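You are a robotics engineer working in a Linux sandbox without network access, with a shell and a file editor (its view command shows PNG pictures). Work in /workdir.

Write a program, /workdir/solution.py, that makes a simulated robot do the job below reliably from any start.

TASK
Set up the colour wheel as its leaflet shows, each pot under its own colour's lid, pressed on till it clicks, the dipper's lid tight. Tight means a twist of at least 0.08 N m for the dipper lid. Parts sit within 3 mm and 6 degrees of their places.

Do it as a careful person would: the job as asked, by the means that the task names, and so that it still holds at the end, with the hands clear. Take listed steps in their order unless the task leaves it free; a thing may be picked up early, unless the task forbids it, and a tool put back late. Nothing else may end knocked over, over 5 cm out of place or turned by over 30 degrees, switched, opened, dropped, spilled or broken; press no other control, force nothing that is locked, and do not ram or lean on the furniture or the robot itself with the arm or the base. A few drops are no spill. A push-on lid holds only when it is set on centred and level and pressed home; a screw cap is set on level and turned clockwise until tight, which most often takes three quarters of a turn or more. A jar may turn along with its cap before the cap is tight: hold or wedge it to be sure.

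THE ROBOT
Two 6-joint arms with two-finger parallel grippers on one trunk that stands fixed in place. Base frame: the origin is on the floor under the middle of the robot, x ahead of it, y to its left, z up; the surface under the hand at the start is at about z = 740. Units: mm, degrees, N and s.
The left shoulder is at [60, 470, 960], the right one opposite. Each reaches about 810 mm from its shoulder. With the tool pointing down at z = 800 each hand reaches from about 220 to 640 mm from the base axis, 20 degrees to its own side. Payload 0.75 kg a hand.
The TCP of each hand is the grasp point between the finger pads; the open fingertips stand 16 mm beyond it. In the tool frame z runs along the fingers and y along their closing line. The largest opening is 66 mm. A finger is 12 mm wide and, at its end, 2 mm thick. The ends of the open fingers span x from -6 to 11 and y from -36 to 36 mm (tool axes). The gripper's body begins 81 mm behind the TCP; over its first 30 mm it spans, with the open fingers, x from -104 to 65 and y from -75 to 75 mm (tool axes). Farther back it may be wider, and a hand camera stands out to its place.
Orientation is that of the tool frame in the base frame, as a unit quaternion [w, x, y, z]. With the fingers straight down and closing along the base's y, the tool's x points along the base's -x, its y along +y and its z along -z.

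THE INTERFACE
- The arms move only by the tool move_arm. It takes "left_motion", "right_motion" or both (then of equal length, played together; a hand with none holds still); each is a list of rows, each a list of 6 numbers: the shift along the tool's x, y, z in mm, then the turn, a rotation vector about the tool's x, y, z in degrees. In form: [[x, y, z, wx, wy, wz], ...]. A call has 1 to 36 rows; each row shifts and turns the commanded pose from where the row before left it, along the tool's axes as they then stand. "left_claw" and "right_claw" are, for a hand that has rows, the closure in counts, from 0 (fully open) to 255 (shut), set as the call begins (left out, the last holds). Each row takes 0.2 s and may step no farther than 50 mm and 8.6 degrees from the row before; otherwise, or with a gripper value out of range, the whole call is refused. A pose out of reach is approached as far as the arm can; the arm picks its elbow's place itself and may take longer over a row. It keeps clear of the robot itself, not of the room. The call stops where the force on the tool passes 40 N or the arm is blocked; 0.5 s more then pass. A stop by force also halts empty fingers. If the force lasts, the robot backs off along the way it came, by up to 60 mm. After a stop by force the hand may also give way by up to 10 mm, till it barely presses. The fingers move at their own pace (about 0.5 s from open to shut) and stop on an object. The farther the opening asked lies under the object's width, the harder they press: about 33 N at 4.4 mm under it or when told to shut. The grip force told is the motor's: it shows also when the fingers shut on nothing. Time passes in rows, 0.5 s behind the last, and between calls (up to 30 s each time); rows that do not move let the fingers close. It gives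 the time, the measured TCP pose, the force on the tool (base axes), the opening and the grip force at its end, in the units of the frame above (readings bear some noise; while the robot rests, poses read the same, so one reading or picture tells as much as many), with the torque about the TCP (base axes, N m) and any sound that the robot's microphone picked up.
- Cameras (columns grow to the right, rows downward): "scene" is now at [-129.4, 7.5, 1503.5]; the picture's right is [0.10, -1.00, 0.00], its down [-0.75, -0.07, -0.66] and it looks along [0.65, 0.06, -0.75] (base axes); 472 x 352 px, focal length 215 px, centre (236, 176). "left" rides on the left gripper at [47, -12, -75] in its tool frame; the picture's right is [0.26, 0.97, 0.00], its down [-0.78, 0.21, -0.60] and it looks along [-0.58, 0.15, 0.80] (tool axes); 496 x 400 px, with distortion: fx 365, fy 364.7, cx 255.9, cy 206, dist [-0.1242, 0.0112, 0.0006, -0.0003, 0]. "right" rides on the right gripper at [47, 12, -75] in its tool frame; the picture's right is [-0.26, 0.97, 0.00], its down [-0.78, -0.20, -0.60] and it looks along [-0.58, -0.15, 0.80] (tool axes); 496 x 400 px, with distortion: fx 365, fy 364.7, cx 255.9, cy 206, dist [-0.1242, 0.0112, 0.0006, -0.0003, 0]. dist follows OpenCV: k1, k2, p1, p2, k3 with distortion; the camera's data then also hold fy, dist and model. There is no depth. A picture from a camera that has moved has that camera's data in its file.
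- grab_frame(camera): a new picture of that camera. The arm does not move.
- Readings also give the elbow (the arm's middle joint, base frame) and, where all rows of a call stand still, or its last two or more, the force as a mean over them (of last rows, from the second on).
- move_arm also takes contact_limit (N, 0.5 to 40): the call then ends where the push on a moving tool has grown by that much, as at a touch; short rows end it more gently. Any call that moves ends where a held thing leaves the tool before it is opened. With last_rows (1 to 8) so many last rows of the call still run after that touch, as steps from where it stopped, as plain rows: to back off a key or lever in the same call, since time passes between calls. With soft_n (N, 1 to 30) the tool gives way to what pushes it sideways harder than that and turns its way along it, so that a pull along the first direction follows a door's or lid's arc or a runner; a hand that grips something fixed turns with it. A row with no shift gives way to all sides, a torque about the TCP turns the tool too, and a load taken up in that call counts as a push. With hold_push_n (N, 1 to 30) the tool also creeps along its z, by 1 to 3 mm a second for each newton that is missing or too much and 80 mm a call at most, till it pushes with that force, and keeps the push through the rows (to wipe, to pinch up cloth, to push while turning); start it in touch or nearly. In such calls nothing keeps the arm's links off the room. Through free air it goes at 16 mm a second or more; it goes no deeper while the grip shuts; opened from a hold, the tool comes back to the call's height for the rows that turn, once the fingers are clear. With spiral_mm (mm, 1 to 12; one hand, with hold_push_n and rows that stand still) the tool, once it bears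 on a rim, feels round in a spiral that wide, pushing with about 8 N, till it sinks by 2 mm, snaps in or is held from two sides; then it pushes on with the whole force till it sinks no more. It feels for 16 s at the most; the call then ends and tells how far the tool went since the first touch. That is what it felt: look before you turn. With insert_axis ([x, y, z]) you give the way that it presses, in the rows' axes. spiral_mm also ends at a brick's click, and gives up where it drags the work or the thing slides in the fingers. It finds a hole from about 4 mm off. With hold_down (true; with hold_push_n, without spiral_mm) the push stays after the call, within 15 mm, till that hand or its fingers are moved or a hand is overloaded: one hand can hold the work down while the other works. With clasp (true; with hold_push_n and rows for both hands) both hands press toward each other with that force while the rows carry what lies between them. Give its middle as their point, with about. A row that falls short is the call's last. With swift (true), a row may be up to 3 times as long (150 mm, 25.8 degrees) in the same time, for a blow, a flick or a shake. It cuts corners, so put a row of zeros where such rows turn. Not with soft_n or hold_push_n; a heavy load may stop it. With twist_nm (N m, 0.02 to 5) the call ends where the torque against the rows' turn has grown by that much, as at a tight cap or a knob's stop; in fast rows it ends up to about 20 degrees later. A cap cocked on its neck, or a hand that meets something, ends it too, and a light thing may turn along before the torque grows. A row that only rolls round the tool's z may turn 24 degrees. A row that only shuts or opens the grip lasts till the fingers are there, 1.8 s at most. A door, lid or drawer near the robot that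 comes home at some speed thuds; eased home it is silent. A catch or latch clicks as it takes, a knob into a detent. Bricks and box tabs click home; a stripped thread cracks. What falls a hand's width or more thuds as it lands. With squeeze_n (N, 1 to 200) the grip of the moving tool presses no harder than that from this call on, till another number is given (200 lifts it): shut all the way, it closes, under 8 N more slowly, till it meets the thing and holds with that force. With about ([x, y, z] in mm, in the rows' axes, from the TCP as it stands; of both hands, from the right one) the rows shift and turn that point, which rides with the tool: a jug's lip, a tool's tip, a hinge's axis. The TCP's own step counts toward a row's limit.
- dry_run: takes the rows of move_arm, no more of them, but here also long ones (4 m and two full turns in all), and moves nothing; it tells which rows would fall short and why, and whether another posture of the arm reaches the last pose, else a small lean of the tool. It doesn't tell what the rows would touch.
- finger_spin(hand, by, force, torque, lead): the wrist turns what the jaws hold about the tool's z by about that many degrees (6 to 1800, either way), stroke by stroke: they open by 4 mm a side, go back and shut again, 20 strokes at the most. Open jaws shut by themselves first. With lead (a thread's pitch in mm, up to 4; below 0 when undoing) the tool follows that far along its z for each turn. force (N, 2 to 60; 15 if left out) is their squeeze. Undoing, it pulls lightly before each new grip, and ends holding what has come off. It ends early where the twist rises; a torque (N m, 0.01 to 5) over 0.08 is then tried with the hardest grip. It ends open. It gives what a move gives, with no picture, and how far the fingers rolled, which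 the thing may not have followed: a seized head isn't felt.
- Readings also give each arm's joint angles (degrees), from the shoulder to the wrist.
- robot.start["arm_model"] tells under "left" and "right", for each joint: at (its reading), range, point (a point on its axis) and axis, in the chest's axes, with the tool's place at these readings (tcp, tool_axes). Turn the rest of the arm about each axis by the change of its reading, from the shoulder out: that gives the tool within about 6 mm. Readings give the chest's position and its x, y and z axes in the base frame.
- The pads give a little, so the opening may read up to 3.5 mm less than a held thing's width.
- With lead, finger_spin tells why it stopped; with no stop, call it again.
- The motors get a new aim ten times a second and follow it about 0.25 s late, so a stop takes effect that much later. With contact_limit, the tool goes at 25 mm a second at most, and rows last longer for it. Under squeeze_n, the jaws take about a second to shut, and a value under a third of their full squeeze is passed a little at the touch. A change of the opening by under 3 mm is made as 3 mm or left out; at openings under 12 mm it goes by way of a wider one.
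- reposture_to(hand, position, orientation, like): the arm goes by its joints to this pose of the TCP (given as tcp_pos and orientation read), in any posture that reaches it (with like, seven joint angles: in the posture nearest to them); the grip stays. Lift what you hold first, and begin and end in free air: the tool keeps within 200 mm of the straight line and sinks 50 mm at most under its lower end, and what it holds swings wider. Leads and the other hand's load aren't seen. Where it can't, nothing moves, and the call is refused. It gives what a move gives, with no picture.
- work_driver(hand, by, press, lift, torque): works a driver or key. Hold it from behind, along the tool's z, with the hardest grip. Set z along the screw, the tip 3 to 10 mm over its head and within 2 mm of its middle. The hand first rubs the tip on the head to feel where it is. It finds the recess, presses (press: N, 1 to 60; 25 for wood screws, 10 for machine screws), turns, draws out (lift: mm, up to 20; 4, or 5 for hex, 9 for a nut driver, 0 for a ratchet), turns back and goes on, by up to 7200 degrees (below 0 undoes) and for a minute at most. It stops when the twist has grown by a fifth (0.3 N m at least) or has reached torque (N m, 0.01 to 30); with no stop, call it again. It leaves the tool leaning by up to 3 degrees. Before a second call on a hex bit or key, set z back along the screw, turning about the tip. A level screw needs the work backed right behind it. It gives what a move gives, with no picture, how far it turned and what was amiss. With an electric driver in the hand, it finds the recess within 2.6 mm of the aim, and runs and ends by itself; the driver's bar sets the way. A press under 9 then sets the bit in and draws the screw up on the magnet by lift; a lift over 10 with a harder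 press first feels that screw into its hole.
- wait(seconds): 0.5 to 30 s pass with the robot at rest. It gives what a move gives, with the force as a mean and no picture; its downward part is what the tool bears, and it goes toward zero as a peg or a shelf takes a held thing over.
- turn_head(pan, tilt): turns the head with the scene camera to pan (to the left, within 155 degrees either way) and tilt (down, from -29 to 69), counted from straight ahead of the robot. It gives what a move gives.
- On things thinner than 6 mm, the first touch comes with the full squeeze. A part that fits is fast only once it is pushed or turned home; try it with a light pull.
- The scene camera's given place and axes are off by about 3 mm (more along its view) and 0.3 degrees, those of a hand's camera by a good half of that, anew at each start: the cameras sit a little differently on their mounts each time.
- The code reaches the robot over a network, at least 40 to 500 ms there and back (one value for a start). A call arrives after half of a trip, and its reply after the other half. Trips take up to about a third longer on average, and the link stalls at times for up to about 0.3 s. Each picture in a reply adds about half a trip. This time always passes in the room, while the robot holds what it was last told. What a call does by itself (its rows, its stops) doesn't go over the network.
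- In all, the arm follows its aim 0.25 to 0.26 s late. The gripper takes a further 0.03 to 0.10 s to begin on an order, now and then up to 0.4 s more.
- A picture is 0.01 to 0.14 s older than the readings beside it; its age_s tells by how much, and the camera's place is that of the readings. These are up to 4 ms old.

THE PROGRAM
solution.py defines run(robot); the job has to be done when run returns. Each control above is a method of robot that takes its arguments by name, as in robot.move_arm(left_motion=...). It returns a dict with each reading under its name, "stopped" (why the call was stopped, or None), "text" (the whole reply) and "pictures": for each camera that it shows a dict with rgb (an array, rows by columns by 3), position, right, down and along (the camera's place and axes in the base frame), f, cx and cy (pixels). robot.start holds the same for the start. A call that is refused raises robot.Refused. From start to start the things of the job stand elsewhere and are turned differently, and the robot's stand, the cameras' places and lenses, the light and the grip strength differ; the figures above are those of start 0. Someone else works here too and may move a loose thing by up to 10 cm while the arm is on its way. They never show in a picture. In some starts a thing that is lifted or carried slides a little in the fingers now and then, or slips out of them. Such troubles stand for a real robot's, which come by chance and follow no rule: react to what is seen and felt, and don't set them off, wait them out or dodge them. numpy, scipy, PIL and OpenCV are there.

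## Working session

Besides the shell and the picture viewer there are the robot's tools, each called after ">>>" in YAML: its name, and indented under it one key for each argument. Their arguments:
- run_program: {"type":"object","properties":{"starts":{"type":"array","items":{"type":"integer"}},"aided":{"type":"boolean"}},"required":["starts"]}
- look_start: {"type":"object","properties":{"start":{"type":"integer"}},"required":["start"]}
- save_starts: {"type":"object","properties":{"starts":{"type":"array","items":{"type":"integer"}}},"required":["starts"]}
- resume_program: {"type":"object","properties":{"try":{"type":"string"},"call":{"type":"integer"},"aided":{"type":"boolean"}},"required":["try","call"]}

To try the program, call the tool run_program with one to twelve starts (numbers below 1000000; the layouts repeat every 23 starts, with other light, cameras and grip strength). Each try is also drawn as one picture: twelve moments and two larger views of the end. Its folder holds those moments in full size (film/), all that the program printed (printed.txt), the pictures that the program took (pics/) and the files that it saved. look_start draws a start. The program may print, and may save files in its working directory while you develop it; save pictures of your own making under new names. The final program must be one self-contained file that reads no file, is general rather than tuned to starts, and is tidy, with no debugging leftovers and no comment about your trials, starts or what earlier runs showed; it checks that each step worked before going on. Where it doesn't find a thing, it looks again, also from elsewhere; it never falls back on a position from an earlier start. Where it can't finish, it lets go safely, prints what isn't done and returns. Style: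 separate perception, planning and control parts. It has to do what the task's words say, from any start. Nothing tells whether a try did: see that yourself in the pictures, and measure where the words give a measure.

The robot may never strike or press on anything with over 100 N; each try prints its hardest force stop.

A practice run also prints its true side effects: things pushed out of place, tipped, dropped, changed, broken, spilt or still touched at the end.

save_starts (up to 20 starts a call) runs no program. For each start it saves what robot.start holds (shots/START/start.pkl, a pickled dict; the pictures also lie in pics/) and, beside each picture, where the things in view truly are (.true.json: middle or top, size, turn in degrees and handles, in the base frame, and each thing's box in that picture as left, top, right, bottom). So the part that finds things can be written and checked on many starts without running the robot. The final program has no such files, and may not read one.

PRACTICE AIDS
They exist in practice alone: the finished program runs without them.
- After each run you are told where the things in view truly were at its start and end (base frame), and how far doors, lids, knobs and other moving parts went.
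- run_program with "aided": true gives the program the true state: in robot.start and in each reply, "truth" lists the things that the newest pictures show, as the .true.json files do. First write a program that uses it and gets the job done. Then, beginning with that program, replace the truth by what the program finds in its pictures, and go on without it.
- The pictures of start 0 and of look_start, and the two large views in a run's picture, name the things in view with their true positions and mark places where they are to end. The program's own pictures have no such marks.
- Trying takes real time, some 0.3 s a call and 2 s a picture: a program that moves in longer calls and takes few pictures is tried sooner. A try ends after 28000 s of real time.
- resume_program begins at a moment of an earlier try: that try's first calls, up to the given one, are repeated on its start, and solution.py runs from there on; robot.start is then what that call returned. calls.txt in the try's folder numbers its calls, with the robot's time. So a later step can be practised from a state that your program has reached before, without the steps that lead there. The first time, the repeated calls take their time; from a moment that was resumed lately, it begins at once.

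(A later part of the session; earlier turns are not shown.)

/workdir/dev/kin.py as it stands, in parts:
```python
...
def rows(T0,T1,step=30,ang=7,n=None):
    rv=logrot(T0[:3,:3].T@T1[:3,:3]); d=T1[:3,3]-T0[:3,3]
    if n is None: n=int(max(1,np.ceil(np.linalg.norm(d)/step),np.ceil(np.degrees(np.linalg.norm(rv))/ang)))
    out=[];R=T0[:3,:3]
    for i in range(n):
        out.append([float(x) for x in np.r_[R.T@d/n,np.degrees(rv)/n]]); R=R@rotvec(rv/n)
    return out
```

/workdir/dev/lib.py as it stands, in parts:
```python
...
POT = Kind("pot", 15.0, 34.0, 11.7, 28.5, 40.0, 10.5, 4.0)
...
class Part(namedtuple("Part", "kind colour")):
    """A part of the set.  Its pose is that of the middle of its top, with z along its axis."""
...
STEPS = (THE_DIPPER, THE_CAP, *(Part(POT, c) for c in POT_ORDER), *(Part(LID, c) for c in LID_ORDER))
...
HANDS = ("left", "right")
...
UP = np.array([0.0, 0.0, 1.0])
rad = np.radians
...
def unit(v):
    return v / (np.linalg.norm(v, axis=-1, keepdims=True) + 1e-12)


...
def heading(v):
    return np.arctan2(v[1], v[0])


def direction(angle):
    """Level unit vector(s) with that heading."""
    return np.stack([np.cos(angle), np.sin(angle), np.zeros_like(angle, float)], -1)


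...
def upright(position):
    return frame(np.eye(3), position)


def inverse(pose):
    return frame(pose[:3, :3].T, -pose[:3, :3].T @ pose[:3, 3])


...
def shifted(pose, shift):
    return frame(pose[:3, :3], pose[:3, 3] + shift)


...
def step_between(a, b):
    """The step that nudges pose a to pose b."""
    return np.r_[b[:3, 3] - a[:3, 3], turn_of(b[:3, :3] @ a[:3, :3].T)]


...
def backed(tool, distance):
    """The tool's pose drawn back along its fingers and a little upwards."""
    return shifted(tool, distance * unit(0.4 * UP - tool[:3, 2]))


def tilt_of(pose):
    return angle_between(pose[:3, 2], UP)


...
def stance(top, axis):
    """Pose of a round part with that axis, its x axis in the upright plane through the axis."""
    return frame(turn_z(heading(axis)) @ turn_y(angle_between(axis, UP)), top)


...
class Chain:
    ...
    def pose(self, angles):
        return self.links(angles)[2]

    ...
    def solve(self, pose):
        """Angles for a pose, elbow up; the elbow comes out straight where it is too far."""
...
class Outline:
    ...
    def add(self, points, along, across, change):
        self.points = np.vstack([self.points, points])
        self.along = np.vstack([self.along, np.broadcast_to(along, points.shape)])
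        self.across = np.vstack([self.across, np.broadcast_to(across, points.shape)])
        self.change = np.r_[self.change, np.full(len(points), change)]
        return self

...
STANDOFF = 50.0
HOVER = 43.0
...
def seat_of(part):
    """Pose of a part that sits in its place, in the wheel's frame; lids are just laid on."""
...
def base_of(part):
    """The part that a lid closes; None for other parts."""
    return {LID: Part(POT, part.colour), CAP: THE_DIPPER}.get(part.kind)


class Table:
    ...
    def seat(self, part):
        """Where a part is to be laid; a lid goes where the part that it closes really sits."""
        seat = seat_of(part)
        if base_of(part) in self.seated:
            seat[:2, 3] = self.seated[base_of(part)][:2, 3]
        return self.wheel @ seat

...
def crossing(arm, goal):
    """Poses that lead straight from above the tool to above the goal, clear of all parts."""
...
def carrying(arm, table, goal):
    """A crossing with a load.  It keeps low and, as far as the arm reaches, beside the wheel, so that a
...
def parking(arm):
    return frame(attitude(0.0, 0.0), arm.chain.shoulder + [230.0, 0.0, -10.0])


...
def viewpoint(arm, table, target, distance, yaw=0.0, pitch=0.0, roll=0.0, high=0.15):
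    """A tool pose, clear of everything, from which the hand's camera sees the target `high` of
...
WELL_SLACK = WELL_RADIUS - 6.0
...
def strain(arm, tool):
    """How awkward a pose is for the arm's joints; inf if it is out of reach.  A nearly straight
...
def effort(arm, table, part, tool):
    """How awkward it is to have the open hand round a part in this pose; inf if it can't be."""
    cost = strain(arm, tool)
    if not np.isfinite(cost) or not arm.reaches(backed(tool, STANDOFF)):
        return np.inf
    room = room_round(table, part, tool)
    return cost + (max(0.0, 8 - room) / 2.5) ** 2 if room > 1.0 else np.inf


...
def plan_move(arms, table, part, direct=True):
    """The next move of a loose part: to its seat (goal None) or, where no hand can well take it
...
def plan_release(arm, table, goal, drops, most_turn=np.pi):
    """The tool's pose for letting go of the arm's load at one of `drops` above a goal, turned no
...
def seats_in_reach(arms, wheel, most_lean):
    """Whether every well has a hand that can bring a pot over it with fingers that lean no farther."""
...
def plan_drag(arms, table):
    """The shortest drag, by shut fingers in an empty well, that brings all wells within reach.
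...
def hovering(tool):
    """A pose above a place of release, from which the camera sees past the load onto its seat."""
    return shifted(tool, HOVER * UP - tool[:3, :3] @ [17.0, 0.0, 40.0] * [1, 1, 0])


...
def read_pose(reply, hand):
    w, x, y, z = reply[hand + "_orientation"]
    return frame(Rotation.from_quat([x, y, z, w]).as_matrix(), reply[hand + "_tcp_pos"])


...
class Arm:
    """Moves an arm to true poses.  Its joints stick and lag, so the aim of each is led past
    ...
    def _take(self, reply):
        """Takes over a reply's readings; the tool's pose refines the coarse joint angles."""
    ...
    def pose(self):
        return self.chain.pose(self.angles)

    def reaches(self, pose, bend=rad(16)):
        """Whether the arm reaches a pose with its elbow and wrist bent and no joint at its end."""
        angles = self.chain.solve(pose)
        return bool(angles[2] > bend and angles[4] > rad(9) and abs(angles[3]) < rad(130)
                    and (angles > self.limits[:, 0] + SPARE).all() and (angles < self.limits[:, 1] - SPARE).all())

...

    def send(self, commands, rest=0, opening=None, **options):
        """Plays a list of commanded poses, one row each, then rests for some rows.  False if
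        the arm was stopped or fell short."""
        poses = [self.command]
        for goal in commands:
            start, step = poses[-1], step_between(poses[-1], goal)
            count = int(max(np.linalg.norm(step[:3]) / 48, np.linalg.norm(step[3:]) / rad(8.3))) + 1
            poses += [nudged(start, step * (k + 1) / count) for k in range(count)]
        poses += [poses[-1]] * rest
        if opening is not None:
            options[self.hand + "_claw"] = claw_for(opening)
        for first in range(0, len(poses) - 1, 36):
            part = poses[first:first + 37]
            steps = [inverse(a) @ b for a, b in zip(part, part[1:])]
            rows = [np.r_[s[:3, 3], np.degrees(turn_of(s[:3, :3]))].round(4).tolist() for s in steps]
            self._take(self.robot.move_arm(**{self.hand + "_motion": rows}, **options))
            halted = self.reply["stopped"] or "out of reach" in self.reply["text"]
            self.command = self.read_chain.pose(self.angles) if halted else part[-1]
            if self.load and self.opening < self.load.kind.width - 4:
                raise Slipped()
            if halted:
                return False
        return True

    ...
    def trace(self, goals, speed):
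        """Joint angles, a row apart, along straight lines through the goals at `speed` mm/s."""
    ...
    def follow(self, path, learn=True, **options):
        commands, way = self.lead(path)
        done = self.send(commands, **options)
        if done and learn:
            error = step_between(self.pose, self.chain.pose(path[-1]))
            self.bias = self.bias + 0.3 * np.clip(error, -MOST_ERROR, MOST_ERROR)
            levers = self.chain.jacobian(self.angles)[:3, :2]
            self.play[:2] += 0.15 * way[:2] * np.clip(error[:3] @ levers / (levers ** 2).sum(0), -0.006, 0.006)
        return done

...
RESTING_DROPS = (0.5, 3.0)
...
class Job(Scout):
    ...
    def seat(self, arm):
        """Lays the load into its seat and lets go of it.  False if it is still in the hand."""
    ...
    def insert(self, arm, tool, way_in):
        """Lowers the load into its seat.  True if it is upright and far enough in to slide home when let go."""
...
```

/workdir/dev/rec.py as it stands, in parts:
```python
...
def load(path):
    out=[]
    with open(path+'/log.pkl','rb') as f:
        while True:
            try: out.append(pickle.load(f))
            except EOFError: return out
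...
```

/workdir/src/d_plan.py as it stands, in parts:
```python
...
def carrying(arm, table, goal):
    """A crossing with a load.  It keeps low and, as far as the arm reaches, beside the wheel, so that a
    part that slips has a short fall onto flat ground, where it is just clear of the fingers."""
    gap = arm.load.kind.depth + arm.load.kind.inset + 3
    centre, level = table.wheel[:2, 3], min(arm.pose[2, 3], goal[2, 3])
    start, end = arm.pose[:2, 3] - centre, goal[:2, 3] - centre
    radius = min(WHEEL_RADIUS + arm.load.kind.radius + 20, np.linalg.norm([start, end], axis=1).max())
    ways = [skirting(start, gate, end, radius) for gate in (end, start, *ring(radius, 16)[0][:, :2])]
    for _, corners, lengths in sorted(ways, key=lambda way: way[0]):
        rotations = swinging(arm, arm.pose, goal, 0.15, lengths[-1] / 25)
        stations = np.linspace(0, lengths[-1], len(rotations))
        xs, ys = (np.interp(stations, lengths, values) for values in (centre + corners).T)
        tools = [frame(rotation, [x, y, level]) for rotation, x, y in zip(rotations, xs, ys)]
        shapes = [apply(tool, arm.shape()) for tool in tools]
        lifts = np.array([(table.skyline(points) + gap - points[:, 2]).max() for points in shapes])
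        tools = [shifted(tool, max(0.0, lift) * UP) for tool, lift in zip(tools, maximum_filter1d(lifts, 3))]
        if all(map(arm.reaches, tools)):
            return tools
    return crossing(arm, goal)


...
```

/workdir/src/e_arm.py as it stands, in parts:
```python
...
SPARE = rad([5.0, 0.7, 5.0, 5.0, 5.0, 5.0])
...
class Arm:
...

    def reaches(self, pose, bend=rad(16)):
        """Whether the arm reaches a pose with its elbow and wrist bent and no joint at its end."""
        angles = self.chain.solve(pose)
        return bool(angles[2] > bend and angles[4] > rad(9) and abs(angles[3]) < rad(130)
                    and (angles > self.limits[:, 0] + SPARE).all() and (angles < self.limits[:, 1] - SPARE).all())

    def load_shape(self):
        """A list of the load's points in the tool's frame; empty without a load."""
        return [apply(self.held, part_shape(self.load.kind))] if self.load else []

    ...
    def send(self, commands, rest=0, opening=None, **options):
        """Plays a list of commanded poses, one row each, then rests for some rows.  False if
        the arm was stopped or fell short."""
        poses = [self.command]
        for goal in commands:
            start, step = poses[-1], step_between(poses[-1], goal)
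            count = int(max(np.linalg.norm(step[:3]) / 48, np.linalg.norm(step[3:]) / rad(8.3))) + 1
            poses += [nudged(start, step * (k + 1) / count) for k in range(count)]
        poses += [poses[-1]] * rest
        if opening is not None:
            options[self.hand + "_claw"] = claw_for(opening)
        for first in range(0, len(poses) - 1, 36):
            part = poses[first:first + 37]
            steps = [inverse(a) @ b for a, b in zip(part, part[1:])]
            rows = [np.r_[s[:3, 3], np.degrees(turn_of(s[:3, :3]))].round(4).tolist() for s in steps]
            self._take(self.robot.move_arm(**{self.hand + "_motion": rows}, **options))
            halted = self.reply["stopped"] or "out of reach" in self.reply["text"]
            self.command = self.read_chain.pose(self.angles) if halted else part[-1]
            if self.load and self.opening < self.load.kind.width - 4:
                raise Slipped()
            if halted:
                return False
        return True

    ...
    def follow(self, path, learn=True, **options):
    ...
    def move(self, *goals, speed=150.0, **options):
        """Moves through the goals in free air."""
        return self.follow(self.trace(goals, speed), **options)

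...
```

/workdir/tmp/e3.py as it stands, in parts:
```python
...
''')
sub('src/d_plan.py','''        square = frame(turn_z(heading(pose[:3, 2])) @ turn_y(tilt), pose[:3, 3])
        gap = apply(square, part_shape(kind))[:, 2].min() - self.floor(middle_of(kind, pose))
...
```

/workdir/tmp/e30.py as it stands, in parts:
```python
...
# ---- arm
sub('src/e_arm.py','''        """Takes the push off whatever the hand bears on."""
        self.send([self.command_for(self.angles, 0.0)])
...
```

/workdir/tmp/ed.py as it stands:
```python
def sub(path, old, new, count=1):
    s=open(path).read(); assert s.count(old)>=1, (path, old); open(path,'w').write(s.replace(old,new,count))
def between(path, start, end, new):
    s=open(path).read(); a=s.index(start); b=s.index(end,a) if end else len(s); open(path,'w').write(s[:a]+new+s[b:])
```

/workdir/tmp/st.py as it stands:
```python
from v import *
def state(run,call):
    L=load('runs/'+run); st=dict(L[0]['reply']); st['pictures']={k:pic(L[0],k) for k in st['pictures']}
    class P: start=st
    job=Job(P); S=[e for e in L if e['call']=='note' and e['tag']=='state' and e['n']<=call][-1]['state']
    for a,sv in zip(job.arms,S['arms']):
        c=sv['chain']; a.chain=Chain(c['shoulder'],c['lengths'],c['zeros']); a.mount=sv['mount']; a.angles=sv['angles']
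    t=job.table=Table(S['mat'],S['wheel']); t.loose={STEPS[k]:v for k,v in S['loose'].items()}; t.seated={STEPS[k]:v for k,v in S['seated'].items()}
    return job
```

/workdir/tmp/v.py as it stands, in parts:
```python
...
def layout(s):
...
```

```bash
cd /workdir && cat tmp/ed.py | head -20; cat tmp/p9.py; (time python3 tmp/p9.py a) > tmp/p9_before.txt 2>&1; tail -40 tmp/p9_before.txt | cut -c1-220
```

```text
def sub(path, old, new, count=1):
    s=open(path).read(); assert s.count(old)>=1, (path, old); open(path,'w').write(s.replace(old,new,count))
def between(path, start, end, new):
    s=open(path).read(); a=s.index(start); b=s.index(end,a) if end else len(s); open(path,'w').write(s[:a]+new+s[b:])
from v import *
import lib,pickle
variant=sys.argv[1]
_strain=lib.strain
def strain2(arm,tool):
    c=_strain(arm,tool)
    return c+(max(0.0,26-np.degrees(arm.chain.solve(tool)[2]))/4)**2 if np.isfinite(c) else c
if variant=='b': lib.strain=strain2
for s in range(23):
    class P: start=pickle.load(open('shots/%d/start.pkl'%s,'rb'))
    arms=[Arm(P,h) for h in HANDS]; t=layout(s); txt=[]; n=0
    if not seats_in_reach(arms,t.wheel,rad(36)):
        d=plan_drag(arms,t); t.wheel=shifted(t.wheel,d.shift-WELL_SLACK*unit(d.shift)); txt.append('drag')
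    for part in STEPS:
        if part not in t.loose: t.seated[part]=seat_of(part); continue
        for k in range(4):
            m=plan_move(arms,t,part); n+=1
            if m.arm is None: txt.append('NONE '+str(part)); break
            lean=np.degrees(np.arccos(-m.grasp[2,2])); b0=np.degrees(m.arm.chain.solve(t.loose[part]@m.grasp)[2])
            if m.goal is None:
                a=m.arm; a.load=part; a.held=inverse(m.grasp); pose=t.loose.pop(part)
                tool=plan_release(a,t,t.seat(part),(-1.0,) if base_of(part) else (1.0,3.5,6.0)); a.load=None
                b1=np.degrees(a.chain.solve(tool)[2]) if tool is not None else -1
                if min(b0,b1)<25 or lean>32: txt.append('%s:%.0f(%.0f>%.0f)'%(str(part)[:3]+str(part)[-3],lean,b0,b1))
                break
            if b0<25: txt.append('%s:%.0f(%.0f>rest)'%(str(part)[:3]+str(part)[-3],lean,b0))
            t.loose[part]=m.goal
        t.loose.pop(part,None); t.seated[part]=seat_of(part)
    print(s,n,' '.join(txt),flush=True)
0 18 
1 18 
2 16 
3 18 
4 20 
5 19 
6 20 
7 17 blup:27(86>24)
8 21 
9 25 teal:27(92>25)
10 20 
11 19 
12 19 
13 23 
14 19 
15 19 
16 17 
17 18 NONE purple lid
18 17 
19 20 
20 21 
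21 19 
22 22 

real	1m58.709s
user	1m58.711s
sys	0m0.083s
```

```bash
cd /workdir && cat > tmp/e1.py <<'E'
import sys; sys.path.insert(0,'tmp')
from ed import *
sub('src/d_plan.py','''    cost = strain(arm, tool)
    if not np.isfinite(cost) or not arm.reaches(backed(tool, STANDOFF)):
        return np.inf
''','''    cost, off = strain(arm, tool), backed(tool, STANDOFF)
    if not (np.isfinite(cost) and arm.reaches(off) and arm.reaches(shifted(off, HOVER * UP))):
        return np.inf
''')
sub('src/e_arm.py','''    def send(self, commands, rest=0, opening=None, **options):
        """Plays a list of commanded poses, one row each, then rests for some rows.  False if
        the arm was stopped or fell short."""
        poses = [self.command]
        for goal in commands:
''','''    def within_range(self, command):
        """A command with no joint past its end, where the robot would drop a part of it untold."""
        low, high = self.limits.T
        return self.read_chain.pose(np.clip(self.read_chain.solve(command), low + rad(0.1), high - rad(0.1)))

    def send(self, commands, rest=0, opening=None, **options):
        """Plays a list of commanded poses, one row each, then rests for some rows.  False if
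        the arm was stopped or fell short."""
        poses = [self.command]
        for goal in map(self.within_range, commands):
''')
sub('src/e_arm.py','''        if done and learn:
''','''        if done and learn and np.allclose(self.command, commands[-1], atol=0.01):
''')
E
python3 tmp/e1.py; cat > tmp/p10.py <<'E'
from v import *
import lib,pickle
def excess(arm,poses):
    w=np.zeros(6)
    for p in poses:
        a=arm.chain.solve(p); w=np.maximum(w,np.degrees(np.maximum(arm.limits[:,0]-a,a-arm.limits[:,1])))
    return w
def go(arm,t,goal,txt,tag):
    path=carrying(arm,t,goal) if arm.load else crossing(arm,goal)
    ang=arm.trace([*path,goal],130.0)
    w=np.degrees(np.max([np.maximum(arm.limits[:,0]-a,a-arm.limits[:,1]) for a in ang],0))
    if w.max()>-0.5: txt.append('%s[j%d %.1f]'%(tag,w.argmax(),w.max()))
    arm.angles=arm.chain.solve(goal)
for s in map(int,sys.argv[1:]) if sys.argv[1:] else range(23):
    class P: start=pickle.load(open('shots/%d/start.pkl'%s,'rb'))
    arms=[Arm(P,h) for h in HANDS]; t=layout(s); txt=[]; n=0; cost=0
    if not seats_in_reach(arms,t.wheel,rad(36)):
        d=plan_drag(arms,t); t.wheel=shifted(t.wheel,d.shift-WELL_SLACK*unit(d.shift)); txt.append('drag')
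    for part in STEPS:
        if part not in t.loose: t.seated[part]=seat_of(part); continue
        for k in range(4):
            m=plan_move(arms,t,part); n+=1; name=str(part)[:3]+str(part)[-3]
            if m.arm is None: txt.append('NONE '+str(part)); break
            if k==0: cost+=m.cost
            a=m.arm; pose=t.loose[part]; a.angles=a.chain.solve(parking(a)); 
            v=viewpoint(a,t,pose[:3,3],290,pitch=rad(-21),high=0.2)
            if v is not None: go(a,t,v,txt,name+' look')
            go(a,t,backed(pose@m.grasp,STANDOFF),txt,name+' come'); a.angles=a.chain.solve(pose@m.grasp)
            a.load=part; a.held=inverse(m.grasp); t.loose.pop(part)
            tool=plan_release(a,t,t.seat(part),(-1.0,) if base_of(part) else (1.0,3.5,6.0)) if m.goal is None else plan_release(a,t,m.goal,RESTING_DROPS)
            if tool is None: txt.append('NORELEASE '+name)
            else:
                go(a,t,hovering(tool),txt,name+' carry'); a.load=None; a.angles=a.chain.solve(backed(tool,STANDOFF)); go(a,t,parking(a),txt,name+' park')
            a.load=None
            if m.goal is None: break
            t.loose[part]=m.goal
        t.loose.pop(part,None); t.seated[part]=seat_of(part)
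    print(s,n,'%.0f'%cost,' '.join(txt),flush=True)
E
cat dev/build.sh; head -12 tmp/v.py; mkdir -p tmp/old && cp dev/lib.py tmp/old/lib.py && python3 tmp/p10.py > tmp/p10_before.txt 2>&1; dev/build.sh hook.py; python3 tmp/p10.py > tmp/p10_after.txt 2>&1; paste -d'\n' tmp/p10_before.txt tmp/p10_after.txt | cut -c1-250
```

```text
#!/bin/bash
# build.sh [experiment.py ...]: joins the parts into dev/lib.py, and makes solution.py from it
cd /workdir; cat src/*.py > dev/lib.py
cp dev/lib.py solution.py
for f in "$@"; do cat dev/$f >> solution.py; done
python3 -m py_compile solution.py
import sys; sys.path.insert(0,'dev'); sys.path.insert(0,'tmp')
from lib import *
from rec import load,pic
from mont import mont
np.set_printoptions(precision=2,suppress=True,linewidth=220)
def shots(run):
    L=load(run); out=[]
    for p,e in zip(L,L[1:]):
        if e['call']=='note' and 'camera' in e and p['call']=='grab_frame':
            v=View(pic(p),e['camera']); v.tag=e['tag']; v.n=e['n']; v.note=e; v.truth=p['reply'].get('truth')
            if 'tool' in e: v.hide_fingers(e['tool'],e['opening']); v.tool=e['tool']
            out.append(v)
0 18 34 
0 18 34 
1 18 30 
1 18 30 
2 16 23 
2 16 23 
3 18 43 
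3 18 43 
4 20 45 
4 20 45 
5 19 39 
5 19 39 
6 20 32 
6 20 32 
7 17 41 
7 17 41 
8 21 53 
8 21 53 
9 25 79 
9 25 79 
10 20 40 
10 20 40 
11 19 82 
11 19 82 
12 19 22 
12 19 22 
13 23 56 
13 23 56 
14 19 32 
14 19 32 
15 19 33 
15 19 33 
16 17 27 
16 17 27 
17 18 41 NONE purple lid
17 18 41 NONE purple lid
18 17 31 
18 17 31 
19 20 45 
19 20 45 
20 21 51 
20 21 51 
21 19 52 
21 19 52 
22 22 51 
22 22 51 
```

```bash
cd /workdir && grep -n "purple" runs/038_start146/trace.txt | sed -n 1,30p | cut -c1-200; cat > tmp/p11.py <<'E'
from st import *
job=state('038_start146',548); t=job.table; part=Part(POT,'purple')
t.loose[part]=stance(np.array([0,0,0.]),UP) if False else t.loose[part]
print(t.loose[part][:3,3],np.degrees(tilt_of(t.loose[part])),np.degrees(heading(t.loose[part][:3,2])))
m=plan_move(job.arms,t,part); a=m.arm; print(m.cost,a.hand,m.goal[:3,3],np.degrees(np.arccos(-m.grasp[2,2])))
a.angles=a.chain.solve(t.loose[part]@m.grasp); a.load=part; a.held=inverse(m.grasp); t.loose.pop(part)
tool=plan_release(a,t,m.goal,RESTING_DROPS); print(np.degrees(a.chain.solve(tool)),np.degrees(a.chain.solve(hovering(tool))))
for p in carrying(a,t,hovering(tool)): print(p[:3,3],np.degrees(a.chain.solve(p)))
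E
python3 tmp/p11.py
```

```text
361: 544  > install purple pot
362: 544   > carry purple pot
363: 546    < recognise purple pot [352.6  53.9 755. ]<90.0@-180 = [351.7  53.9 755. ]<90.0@-180
364: 546    < locate purple pot = None
365: 546    plan purple pot [351.7  53.9 755. ]<90.0@-180 Move(12.9 R lean -46 goal [ 295.1 -131.2  774. ]<0.0@0)
366: 551    < recognise purple pot [351.7  53.9 755. ]<90.0@-180 = [348.3  52.7 754.8]<90.0@-179
368: 556    < pick R purple pot [-9.2  0.  -2. ]<134.0@-0 = True
370: 563     < recognise purple pot [309.8 -90.5 826.9]<4.1@-162 = [309.  -91.  825.5]<4.2@-162
377: 574   > carry purple pot
378: 577    < recognise purple pot [ 296.3 -131.4  774. ]<0.0@0 = [ 297.6 -130.5  774. ]<0.0@-179
379: 577    < locate purple pot = None
380: 577    plan purple pot [ 297.6 -130.5  774. ]<0.0@-179 Move(0.0 R lean 0 goal None)
381: 580    < recognise purple pot [ 297.6 -130.5  774. ]<0.0@-179 = [ 297.7 -131.7  773.9]<0.0@82
383: 583    < pick R purple pot [1.6 2.8 2. ]<180.0@60 = True
385: 587     < recognise purple pot [454.2 -87.2 843.2]<0.6@55 = [454.6 -86.8 842.6]<0.9@45
397: 601   < recognise purple pot [440.7 -92.3 790.4]<0.2@-178 [3.  3.  3.  0.1 0.1 0. ] = [440.8 -92.3 791.1]<0.4@172
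398: 601   < inspect R purple pot = True
499: 743  > install purple lid
500: 743   > carry purple lid
501: 745    < recognise purple lid [ 643.4 -237.9  762. ]<0.0@-56 = [ 642.4 -235.2  762. ]<0.0@-68
502: 745    < locate purple lid = None
503: 745    plan purple lid [ 642.4 -235.2  762. ]<0.0@-68 Move(0.2 R lean 16 goal None)
504: 748    < recognise purple lid [ 642.4 -235.2  762. ]<0.0@-68 = [ 642.6 -235.5  762.2]<0.1@-128
506: 751    < pick R purple lid [-0.4 -0.1 10.5]<164.0@20 = True
508: 755     < recognise purple lid [447.5 -91.1 840. ]<0.5@126 = [447.3 -90.9 843.1]<1.0@-178
511: 755     < recognise purple pot [441.5 -92.1 790.7]<0.5@-152 [3.  3.  0.5 0.  0.  0. ] = [441.2 -92.5 790.8]<0.6@-154
521: 763   < recognise purple lid [441.6 -92.1 796. ]<0.0@153 [3.  3.  3.  0.1 0.1 0. ] = [441.3 -91.8 796.6]<0.2@-171
522: 763   < inspect R purple lid = True
523: 763   > press R purple lid
[352.6   53.86 755.04] 89.9854172244446 -179.89506272956368
12.961964088663628 right [ 295.06 -131.17  774.  ] 45.99999999999998
[ 64.77  70.38  50.09 -18.78 101.41 -22.1 ] [ 66.48  75.33  30.96 -19.17 115.35 -25.31]
[354.65  53.86 794.3 ] [ 73.71  67.5   50.24 -50.91  58.63  99.43]
[350.68  44.84 795.48] [ 73.98  68.01  48.54 -48.73  63.26  91.4 ]
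[346.71  35.83 798.99] [ 74.11  68.35  46.72 -46.47  67.99  83.08]
[342.73  26.81 801.86] [ 74.09  68.83  44.79 -44.26  72.62  74.73]
[338.76  17.8  803.95] [ 73.95  69.44  42.79 -42.11  77.12  66.38]
[334.79   8.78 805.15] [ 73.68  70.18  40.78 -40.    81.46  58.06]
[330.82  -0.23 818.95] [ 73.3   69.71  38.73 -37.87  86.72  48.9 ]
[326.84  -9.25 818.95] [ 72.81  70.59  36.85 -35.86  90.74  40.65]
[322.87 -18.26 818.95] [ 72.24  71.43  35.12 -33.85  94.61  32.38]
[318.9  -27.28 810.63] [ 71.58  73.    33.68 -31.76  97.56  24.57]
[314.93 -36.29 806.63] [ 70.85  74.11  32.42 -29.65 100.69  16.48]
[310.95 -45.31 806.63] [ 70.05  74.74  31.43 -27.56 103.95   8.2 ]
[306.98 -54.32 806.63] [ 69.21  75.28  30.76 -25.45 106.98  -0.09]
[303.01 -63.34 806.24] [ 68.33  75.75  30.43 -23.32 109.73  -8.36]
[299.04 -72.35 805.36] [ 67.41  76.16  30.46 -21.16 112.19 -16.63]
[295.06 -81.37 803.76] [ 66.48  76.55  30.81 -19.   114.34 -24.92]
```

```bash
cd /workdir && cat tmp/c1.py | head -40; cat > tmp/p12.py <<'E'
from st import *
job=state('038_start146',548); t=job.table; part=Part(POT,'purple'); a=job.arms[1]
L=load('runs/038_start146')
e=[e for e in L if e.get('call')=='move_arm' and e['n']==556][0]; a._take(e['reply'])
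pose=stance(np.array([348.3,52.7,754.8]),-direction(rad(1.0)))
a.load=part; a.held=inverse(a.pose)@pose; a.held[1,3]=0; t.loose.pop(part)
tool=plan_release(a,t,upright(np.array([295.1,-131.2,774.])),RESTING_DROPS)
print(np.degrees(a.limits).round(1).T)
print(np.degrees(a.chain.solve(tool)),np.degrees(a.chain.solve(hovering(tool))),np.degrees(a.chain.solve(shifted(backed(tool,50),43*UP))))
for p in carrying(a,t,hovering(tool)): print(p[:3,3],np.degrees(a.chain.solve(p)),a.reaches(p))
E
python3 tmp/p12.py
```

```text
from v import *
import lib,sys
class Replay:
    class Refused(Exception): pass
    def __init__(s,L):
        s.L=[e for e in L if e['call']!='note']; s.i=0; s.start=s.un(s.L[0])
    def un(s,e):
        r=dict(e['reply']); r['pictures']={k:pic(e,k) for k in r['pictures']}; return r
    def __getattr__(s,name):
        def f(**k):
            s.i+=1; e=s.L[s.i]
            assert e['call']==name,(s.i,e['call'],name)
            return s.un(e)
        return f
if __name__=='__main__':
  for run in sys.argv[1:]:
    R=Replay(load('runs/'+run)); job=Job(R)
    fa=lib.fit_arms
    def f(models,wheel):
        r=fa(models,wheel); print(R.i,[len(m.sightings) for m in models],'seen',wheel[:3,3],'%.1f'%np.degrees(heading(wheel[:3,0])),'fit',r[1][:3,3],'misfit %.2f'%r[2]); return r
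    lib.fit_arms=f
    job.find_table(); print(job.table.wheel[:3,3]); job.calibrate_both()
    lib.fit_arms=fa
    for a in job.arms: print(np.degrees(a.chain.zeros),a.chain.shoulder-a.read_chain.shoulder,a.chain.lengths-a.read_chain.lengths)
[[-175.   -92.8   -9.2 -175.  -105.  -174.9]
 [ 175.    81.2  166.8  175.   126.   175.1]]
[ 62.31  71.87  46.07 -13.88 105.02 -16.94] [ 63.55  79.25  22.23 -14.73 121.27 -20.03] [ 63.16  70.59  31.38 -14.97 120.71 -20.33]
[347.57  55.   795.26] [ 74.58  67.09  51.18 -51.73  58.73  99.54] True
[344.62  45.91 796.37] [ 74.76  67.93  48.77 -49.18  63.89  91.96] True
[341.67  36.82 798.84] [ 74.75  68.73  46.18 -46.58  69.07  84.11] True
[338.72  27.73 801.63] [ 74.56  69.57  43.44 -44.02  74.21  76.14] True
[335.77  18.64 803.69] [ 74.21  70.55  40.6  -41.52  79.21  68.14] True
[332.82   9.55 804.91] [ 73.7   71.66  37.74 -39.07  84.05  60.14] True
[329.87   0.46 805.21] [ 73.06  72.89  34.9  -36.65  88.69  52.15] True
[326.92  -8.63 806.48] [ 72.29  74.02  32.15 -34.26  93.28  44.09] True
[323.97 -17.72 807.93] [ 71.42  75.1   29.56 -31.88  97.71  36.01] True
[321.02 -26.8  808.88] [ 70.45  76.18  27.2  -29.5  101.91  27.97] True
[318.07 -35.89 809.25] [ 69.41  77.22  25.15 -27.1  105.82  19.98] True
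[315.12 -44.98 809.25] [ 68.3   78.17  23.52 -24.66 109.43  12.03] True
[312.17 -54.07 809.25] [ 67.15  78.95  22.36 -22.18 112.72   4.1 ] True
[309.22 -63.16 808.98] [ 65.96  79.57  21.74 -19.66 115.63  -3.82] True
[306.27 -72.25 808.1 ] [ 64.76  80.05  21.68 -17.12 118.14 -11.74] True
[303.32 -81.34 806.53] [ 63.55  80.44  22.12 -14.57 120.24 -19.72] True
```

```bash
cd /workdir && cat > tmp/e2.py <<'E'
import sys; sys.path.insert(0,'tmp')
from ed import *
between('src/e_arm.py','    def reaches(self','    def load_shape','''    def overreach(self, pose, bend=rad(16)):
        """How far a pose takes the worst joint past what is good for it: the elbow and the wrist
        should stay bent, and no joint should be at its end."""
        angles, (low, high) = self.chain.solve(pose), self.limits.T
        return max(bend - angles[2], rad(9) - angles[4], abs(angles[3]) - rad(130),
                   (np.maximum(low - angles, angles - high) + SPARE).max())

    def reaches(self, pose, bend=rad(16)):
        return bool(self.overreach(pose, bend) < 0)

''')
sub('src/d_plan.py','''    for _, corners, lengths in sorted(ways, key=lambda way: way[0]):
''','''    paths = []
    for _, corners, lengths in sorted(ways, key=lambda way: way[0]):
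''')
sub('src/d_plan.py','''        tools = [shifted(tool, max(0.0, lift) * UP) for tool, lift in zip(tools, maximum_filter1d(lifts, 3))]
        if all(map(arm.reaches, tools)):
            return tools
    return crossing(arm, goal)
''','''        paths.append([shifted(tool, max(0.0, lift) * UP) for tool, lift in zip(tools, maximum_filter1d(lifts, 3))])
        if all(map(arm.reaches, paths[-1])):
            return paths[-1]
    return min([*paths, crossing(arm, goal)], key=lambda path: max(map(arm.overreach, path)))
''')
E
python3 tmp/e2.py; dev/build.sh hook.py; python3 tmp/p12.py | tail -5; cat > dev/x_lim.py <<'E'

def run(robot):
    arm = Arm(robot, 'right'); other = Arm(robot, 'left')
    np.set_printoptions(precision=1, suppress=True, linewidth=200)
    for a in (other, arm):
        a.move(parking(a), speed=200.0)
    def rep(tag):
        s = step_between(arm.pose, arm.command)
        print(tag, s[:3], np.degrees(s[3:]), np.degrees(arm.angles), 'OOR' * ('out of reach' in arm.reply['text']), arm.reply['stopped'])
    home = arm.angles.copy()
    def to(angles):
        arm.follow(list(np.linspace(arm.angles, rad(angles), 14)[1:]), learn=False)
    for name, pose, over in (('wrist', [45, 45, 40, -10, 110, 0], [0, 0, 0, 0, 22, 0]), ('lean', [30, 72, 14, 0, 40, 0], [0, 12, -4, 0, 0, 0]),
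                             ('roll', [20, 20, 80, 0, 70, 160], [0, 0, 0, 0, 0, 18])):
        to(pose); rep(name + ' before')
        for k in range(3):
            to(np.add(pose, over)); rep('  over')
            to(np.add(np.add(pose, over), [3, 0, 0, 0, 0, 0])); rep('  over')
            to(pose); rep('  back')
E
dev/build.sh x_lim.py
```

```text
[315.12 -44.98 809.25] [ 68.3   78.17  23.52 -24.66 109.43  12.03] True
[312.17 -54.07 809.25] [ 67.15  78.95  22.36 -22.18 112.72   4.1 ] True
[309.22 -63.16 808.98] [ 65.96  79.57  21.74 -19.66 115.63  -3.82] True
[306.27 -72.25 808.1 ] [ 64.76  80.05  21.68 -17.12 118.14 -11.74] True
[303.32 -81.34 806.53] [ 63.55  80.44  22.12 -14.57 120.24 -19.72] True
```

>>> run_program:
  starts: [0]
  aided: true

```text
start 0: the program ran to its end; ended at 102 s after 32 calls; force stops 0; side effects: none; picture: runs/039_start0/film.png
truly, at the start (base frame, mm): colour wheel disc middle [510.0, 60.0, 760.0], turned -90.0 degrees; yellow paint pot middle [450.0, 260.0, 769.0], turned -123.0 degrees; orange paint pot middle [628.0, 281.0, 769.0], turned -147.0 degrees; red paint pot middle [454.0, 404.0, 769.0], turned -104.0 degrees; pink paint pot middle [653.0, 107.0, 769.0], turned -71.0 degrees; purple paint pot middle [399.0, 198.0, 769.0], turned -167.0 degrees; blue paint pot middle [400.0, 396.0, 769.0], turned 170.0 degrees; teal paint pot middle [438.0, 317.0, 769.0], turned 11.0 degrees; green paint pot middle [344.0, 302.0, 757.0], turned 43.0 degrees; water dipper middle [639.0, 360.0, 777.0], turned 64.0 degrees; yellow pot lid middle [326.0, -266.0, 745.0], turned -18.0 degrees; orange pot lid middle [443.0, -296.0, 757.0], turned 68.0 degrees; red pot lid middle [645.0, -132.0, 757.0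], turned -36.0 degrees; pink pot lid middle [388.0, -81.0, 753.0], turned 71.0 degrees; purple pot lid middle [542.0, -81.0, 757.0], turned 103.0 degrees; blue pot lid middle [433.0, -156.0, 757.0], turned -90.0 degrees
truly, at the end (base frame, mm): colour wheel disc middle [510.0, 60.0, 760.0], turned -90.0 degrees; yellow paint pot middle [450.0, 260.0, 769.0], turned -123.0 degrees; orange paint pot middle [628.0, 281.0, 769.0], turned -147.0 degrees; red paint pot middle [454.0, 404.0, 769.0], turned -104.0 degrees; pink paint pot middle [653.0, 107.0, 769.0], turned -71.0 degrees; purple paint pot middle [399.0, 198.0, 769.0], turned -167.0 degrees; blue paint pot middle [400.0, 396.0, 769.0], turned 170.0 degrees; teal paint pot middle [438.0, 317.0, 769.0], turned 11.0 degrees; green paint pot middle [344.0, 302.0, 757.0], turned 43.0 degrees; water dipper middle [639.0, 360.0, 777.0], turned 64.0 degrees; yellow pot lid middle [326.0, -266.0, 745.0], turned -18.0 degrees; orange pot lid middle [443.0, -296.0, 757.0], turned 68.0 degrees; red pot lid middle [645.0, -132.0, 757.0], turned -36.0 degrees; pink pot lid middle [388.0, -81.0, 753.0], turned 71.0 degrees; purple pot lid middle [542.0, -81.0, 757.0], turned 103.0 degrees; blue pot lid middle [433.0, -156.0, 757.0], turned -90.0 degrees
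wrist before [ 2.2  1.9 -1.4] [-0.4 -0.4 -0.3] [ 45.1  44.6  40.5  -9.7 110.2  -0.3]  None
  over [ 1.8 -1.1 -1. ] [-0.6 -0.1 -0.4] [ 44.9  44.9  40.   -9.8 125.5  -0.1]  None
  over [-0.5  2.2 -0.9] [-0.3 -0.2  0.2] [ 47.9  45.   40.   -9.9 125.7   0. ]  None
  back [ 2.7 -0.8 -2.3] [-0.3 -0.3 -0.3] [ 44.9  45.1  39.9  -9.8 110.4  -0.2]  None
  over [-2.7 -0.4  6.1] [-0.2 -0.6 -0. ] [ 44.9  44.7  40.3  -9.8 125.4  -0.2]  None
  over [-0.4  3.4 -1.9] [-0.3 -0.2  0.3] [ 47.8  44.7  40.3  -9.9 125.7  -0. ]  None
  back [ 2.6 -0.4 -2.2] [-0.2 -0.4 -0.4] [ 44.8  45.1  39.5  -9.9 110.5  -0.2]  None
  over [-2.2 -0.1  5.5] [-0.  -0.6  0.2] [ 45.   44.6  40.3  -9.8 125.5   0. ]  None
  over [-0.3  2.7 -2. ] [-0.4 -0.   0.5] [ 47.9  44.7  40.2  -9.8 125.6  -0.3]  None
  back [ 2.3 -0.9 -1.7] [-0.1 -0.4 -0.5] [ 44.9  45.3  39.3  -9.9 110.5  -0.2]  None
lean before [ 2.1 -0.2  2.8] [ 0.3 -1.2 -0.1] [29.7 73.4 11.2  0.6 42.6  0.1]  None
  over [-0.6  1.2 -8.6] [-0.8 -0.6  0.3] [30.  81.8  4.8  0.7 43.5 -0.2]  None
  over [0. 0. 0.] [0. 0. 0.] [31.1 81.5  4.3  0.9 43.8  0.1] OOR None
  back [ 5.6 -4.2 18.4] [ 0.9 -1.6 -0.5] [30.2 71.3 15.8 -0.2 40.  -0.3]  None
  over [ 5.3 -3.2  9.4] [ 0.5 -0.8 -0.3] [30.2 80.2 11.  -0.  40.   0.3]  None
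  over [1.6 0.6 9.9] [ 0.5 -0.7  0. ] [33.3 81.3  9.  -0.1 40.7 -0.2]  None
  back [ 4.1 -3.8 13.5] [ 0.4 -1.  -0.5] [30.1 71.  15.8  0.4 39.5 -0. ]  None
  over [ 4.1 -3.5  2.7] [ 0.2 -0.6 -0.4] [30.1 80.6  9.   0.1 41.4 -0.3]  None
  over [ 2.5 -0.   8.3] [ 0.4 -0.6  0.1] [33.5 80.7 10.8 -0.4 40.   0.5]  None
  back [ 4.6 -5.5 12.5] [ 0.6 -1.1 -0.5] [30.2 71.7 14.3  0.2 40.6 -0.4]  None
roll before [-0.4 -1.8  1.4] [-0.4  0.4 -0.9] [ 19.7  18.9  80.6   0.2  69.6 159.3]  None
  over [ 4.9  0.7 -2.4] [-0.6  0.3 -0.5] [ 20.2  19.1  80.8   0.3  70.  174.2]  None
  over [ 4.1  2.2 -2.4] [-0.5  0.4  0. ] [ 23.1  19.1  80.8   0.1  69.7 174.7]  None
  back [ 6.4 -2.9 -1.5] [-0.7  0.4 -0.4] [ 20.1  19.   81.1   0.3  69.6 159.7]  None
  over [ 6.8 -1.9 -1.6] [-0.5  0.2 -0.9] [ 20.1  19.   81.    0.3  69.9 174.2]  None
  over [ 5.   1.3 -1.2] [-0.7  0.3  0.1] [ 23.2  19.   81.1   0.3  69.6 174.8]  None
  back [ 6.5 -3.2 -1.1] [-0.9  0.4 -0.3] [ 20.1  19.   81.2   0.5  69.5 159.7]  None
  over [ 6.6 -2.  -0.4] [-0.6  0.4 -0.5] [ 20.1  19.   81.3   0.2  69.5 174.7]  None
  over [ 4.9  2.2 -0.8] [-0.7  0.4  0.3] [ 23.1  19.   81.2   0.2  69.5 174.9]  None
  back [ 7.7 -3.1 -1. ] [-0.7  0.1 -0. ] [ 20.3  19.   81.2   0.2  69.8 160.2]  None
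```

```bash
cd /workdir && cat > dev/x_lim.py <<'E'

def run(robot):
    arm = Arm(robot, 'right'); other = Arm(robot, 'left')
    np.set_printoptions(precision=1, suppress=True, linewidth=200)
    for a in (other, arm):
        a.move(parking(a), speed=200.0)
    def rep(tag):
        s = step_between(arm.pose, arm.command)
        print(tag, s[:3], np.degrees(s[3:]), np.degrees(arm.angles), 'OOR' * ('out of reach' in arm.reply['text']), arm.reply['stopped'])
    def to(angles):
        arm.follow(list(np.linspace(arm.angles, rad(angles), 14)[1:]), learn=False)
    def sync():
        r = arm.reply; arm.command = read_pose(r, 'right')
        try:
            q = robot.reposture_to(hand='right', position=r['right_tcp_pos'], orientation=r['right_orientation'], like=r['right_joint angles'])
            print(q['t'] - r['t'], [l for l in q['text'].split('\n') if not l.startswith(('left_', 'right_', 'chest', 't:', 'head'))])
            arm._take(q); rep('  synced')
        except robot.Refused as e: print('refused', e)
    Arm.within_range = lambda self, c: c
    for name, pose, over in (('wrist', [45, 45, 40, -10, 110, 0], [0, 0, 0, 0, 30, 0]), ('lean', [30, 70, 20, 0, 40, 0], [0, 14, -4, 0, 0, 0])):
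        to(pose); rep(name + ' before')
        for k in range(2):
            to(np.add(pose, over)); rep('  over'); sync()
            to(pose); rep('  back')
            to([0, 0, 100, 0, 70, 0]); rep('  home')
            to(pose); rep('  back')
E
dev/build.sh x_lim.py
```

```text
(no output)
```

>>> run_program:
  starts: [0]
  aided: true

```text
start 0: the program ran to its end; ended at 64 s after 24 calls; force stops 0; side effects: none; picture: runs/040_start0/film.png
truly, at the start (base frame, mm): colour wheel disc middle [510.0, 60.0, 760.0], turned -90.0 degrees; yellow paint pot middle [450.0, 260.0, 769.0], turned -123.0 degrees; orange paint pot middle [628.0, 281.0, 769.0], turned -147.0 degrees; red paint pot middle [454.0, 404.0, 769.0], turned -104.0 degrees; pink paint pot middle [653.0, 107.0, 769.0], turned -71.0 degrees; purple paint pot middle [399.0, 198.0, 769.0], turned -167.0 degrees; blue paint pot middle [400.0, 396.0, 769.0], turned 170.0 degrees; teal paint pot middle [438.0, 317.0, 769.0], turned 11.0 degrees; green paint pot middle [344.0, 302.0, 757.0], turned 43.0 degrees; water dipper middle [639.0, 360.0, 777.0], turned 64.0 degrees; yellow pot lid middle [326.0, -266.0, 745.0], turned -18.0 degrees; orange pot lid middle [443.0, -296.0, 757.0], turned 68.0 degrees; red pot lid middle [645.0, -132.0, 757.0], turned -36.0 degrees; pink pot lid middle [388.0, -81.0, 753.0], turned 71.0 degrees; purple pot lid middle [542.0, -81.0, 757.0], turned 103.0 degrees; blue pot lid middle [433.0, -156.0, 757.0], turned -90.0 degrees
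truly, at the end (base frame, mm): colour wheel disc middle [510.0, 60.0, 760.0], turned -90.0 degrees; yellow paint pot middle [450.0, 260.0, 769.0], turned -123.0 degrees; orange paint pot middle [628.0, 281.0, 769.0], turned -147.0 degrees; red paint pot middle [454.0, 404.0, 769.0], turned -104.0 degrees; pink paint pot middle [653.0, 107.0, 769.0], turned -71.0 degrees; purple paint pot middle [399.0, 198.0, 769.0], turned -167.0 degrees; blue paint pot middle [400.0, 396.0, 769.0], turned 170.0 degrees; teal paint pot middle [438.0, 317.0, 769.0], turned 11.0 degrees; green paint pot middle [344.0, 302.0, 757.0], turned 43.0 degrees; water dipper middle [639.0, 360.0, 777.0], turned 64.0 degrees; yellow pot lid middle [326.0, -266.0, 745.0], turned -18.0 degrees; orange pot lid middle [443.0, -296.0, 757.0], turned 68.0 degrees; red pot lid middle [645.0, -132.0, 757.0], turned -36.0 degrees; pink pot lid middle [388.0, -81.0, 753.0], turned 71.0 degrees; purple pot lid middle [542.0, -81.0, 757.0], turned 103.0 degrees; blue pot lid middle [433.0, -156.0, 757.0], turned -90.0 degrees
wrist before [ 1.9  2.  -0.9] [-0.5 -0.3 -0.3] [ 45.1  44.5  40.7  -9.7 110.   -0.2]  None
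  over [0. 0. 0.] [0. 0. 0.] [ 44.8  44.7  41.2  -9.8 125.4  -0.1] OOR None
0.8000000000000007 []
  synced [-0.6 -0.5  3.6] [ 0.4 -0.3 -0. ] [ 44.8  45.1  41.3  -9.8 125.3  -0.1]  None
  back [-0.4  2.3 14. ] [ 1.7 -1.6  0. ] [ 45.1  45.4  40.1 -10.3 110.3  -0.1]  None
  home [-0.8 -1.6  7.7] [ 0.2 -1.4 -0.3] [  0.2   0.2 100.3  -0.3  70.    0.5]  None
  back [ 1.4  4.2 12.9] [ 0.7 -1.1 -0. ] [ 45.   45.2  42.4  -9.9 108.9  -0.5]  None
  over [0. 0. 0.] [0. 0. 0.] [ 45.   45.4  42.2 -10.  125.2  -0.3] OOR None
0.7999999999999972 []
  synced [-0.3  0.   3. ] [ 0.4 -0.4  0.1] [ 44.9  45.8  42.2  -9.9 125.3  -0.2]  None
  back [ 0.1  1.9 18.2] [ 1.9 -2.2  0.1] [ 45.   45.9  40.2 -10.  110.4  -0. ]  None
  home [-0.3 -0.5  7.9] [ 0.3 -1.1 -0.5] [  0.   -0.  100.6  -0.4  69.7   0.1]  None
  back [3.3 1.9 8.3] [ 0.6 -1.2  0.3] [ 45.2  45.4  41.2  -9.7 110.1  -0.1]  None
lean before [ 2.2  1.8 18.4] [ 1.1 -1.9  0. ] [29.6 71.9 18.7  0.1 41.6  0.2]  None
  over [0. 0. 0.] [0. 0. 0.] [30.1 81.5 17.5 -0.5 40.3  0.2] OOR None
0.8000000000000043 []
  synced [ 3.7  2.5 12.6] [ 0.7 -1.1 -0.1] [30.1 81.9 18.7 -0.5 40.   0. ]  None
  back [ 5.  -0.6 39.9] [ 1.6 -3.1 -0.1] [29.9 71.5 20.9  0.1 40.6 -0.2]  None
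  home [-3.3  0.6  4.4] [ 0.1 -0.9 -0.2] [-0.3  0.3 99.7 -0.4 70.5  0. ]  None
  back [ 8.4  1.4 21.3] [ 1.3 -1.9 -0.2] [30.6 69.4 24.  -0.1 38.9 -0.3]  None
  over [0. 0. 0.] [0. 0. 0.] [29.9 81.7 20.7  0.3 38.3 -0.1] OOR None
0.7999999999999972 []
  synced [ 3.2  2.8 10. ] [ 0.7 -0.7 -0.1] [29.9 81.7 22.2  0.1 37.6 -0.1]  None
  back [ 1.6  4.5 35.5] [ 1.5 -2.4  0.3] [30.1 70.7 21.2 -0.5 39.9  0.4]  None
  home [-0.2  1.2  6.4] [ 0.1 -0.8 -0.1] [ -0.4  -0.2 100.6  -0.1  70.1  -0.5]  None
  back [ 7.7  1.6 20.4] [ 1.3 -2.  -0.1] [30.5 69.7 23.2 -0.2 39.4  0.5]  None
```

```bash
cd /workdir && cat > tmp/e3.py <<'E'
import sys; sys.path.insert(0,'tmp')
from ed import *
sub('src/e_arm.py','''            halted = self.reply["stopped"] or "out of reach" in self.reply["text"]
            self.command = self.read_chain.pose(self.angles) if halted else part[-1]
''','''            reached = self.read_chain.pose(self.angles)
            short = "out of reach" in self.reply["text"] and np.linalg.norm((reached - part[-1])[:3, 3]) > 20
            halted = self.reply["stopped"] or short
            self.command = reached if halted else part[-1]
''')
E
python3 tmp/e3.py; dev/build.sh hook.py; awk 'length>120' src/*.py | head; diff -r src src_bak_038
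```

```text
diff -r src/d_plan.py src_bak_038/d_plan.py
198d197
<     paths = []
206,209c205,208
<         paths.append([shifted(tool, max(0.0, lift) * UP) for tool, lift in zip(tools, maximum_filter1d(lifts, 3))])
<         if all(map(arm.reaches, paths[-1])):
<             return paths[-1]
<     return min([*paths, crossing(arm, goal)], key=lambda path: max(map(arm.overreach, path)))
---
>         tools = [shifted(tool, max(0.0, lift) * UP) for tool, lift in zip(tools, maximum_filter1d(lifts, 3))]
>         if all(map(arm.reaches, tools)):
>             return tools
>     return crossing(arm, goal)
283,284c282,283
<     cost, off = strain(arm, tool), backed(tool, STANDOFF)
<     if not (np.isfinite(cost) and arm.reaches(off) and arm.reaches(shifted(off, HOVER * UP))):
---
>     cost = strain(arm, tool)
>     if not np.isfinite(cost) or not arm.reaches(backed(tool, STANDOFF)):
diff -r src/e_arm.py src_bak_038/e_arm.py
73,79d72
<     def overreach(self, pose, bend=rad(16)):
<         """How far a pose takes the worst joint past what is good for it: the elbow and the wrist
<         should stay bent, and no joint should be at its end."""
<         angles, (low, high) = self.chain.solve(pose), self.limits.T
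<         return max(bend - angles[2], rad(9) - angles[4], abs(angles[3]) - rad(130),
<                    (np.maximum(low - angles, angles - high) + SPARE).max())
< 
81c74,77
<         return bool(self.overreach(pose, bend) < 0)
---
>         """Whether the arm reaches a pose with its elbow and wrist bent and no joint at its end."""
>         angles = self.chain.solve(pose)
>         return bool(angles[2] > bend and angles[4] > rad(9) and abs(angles[3]) < rad(130)
>                     and (angles > self.limits[:, 0] + SPARE).all() and (angles < self.limits[:, 1] - SPARE).all())
100,104d95
<     def within_range(self, command):
<         """A command with no joint past its end, where the robot would drop a part of it untold."""
<         low, high = self.limits.T
<         return self.read_chain.pose(np.clip(self.read_chain.solve(command), low + rad(0.1), high - rad(0.1)))
< 
109c100
<         for goal in map(self.within_range, commands):
---
>         for goal in commands:
121,124c112,113
<             reached = self.read_chain.pose(self.angles)
<             short = "out of reach" in self.reply["text"] and np.linalg.norm((reached - part[-1])[:3, 3]) > 20
<             halted = self.reply["stopped"] or short
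<             self.command = reached if halted else part[-1]
---
>             halted = self.reply["stopped"] or "out of reach" in self.reply["text"]
>             self.command = self.read_chain.pose(self.angles) if halted else part[-1]
186c175
<         if done and learn and np.allclose(self.command, commands[-1], atol=0.01):
---
>         if done and learn:
```

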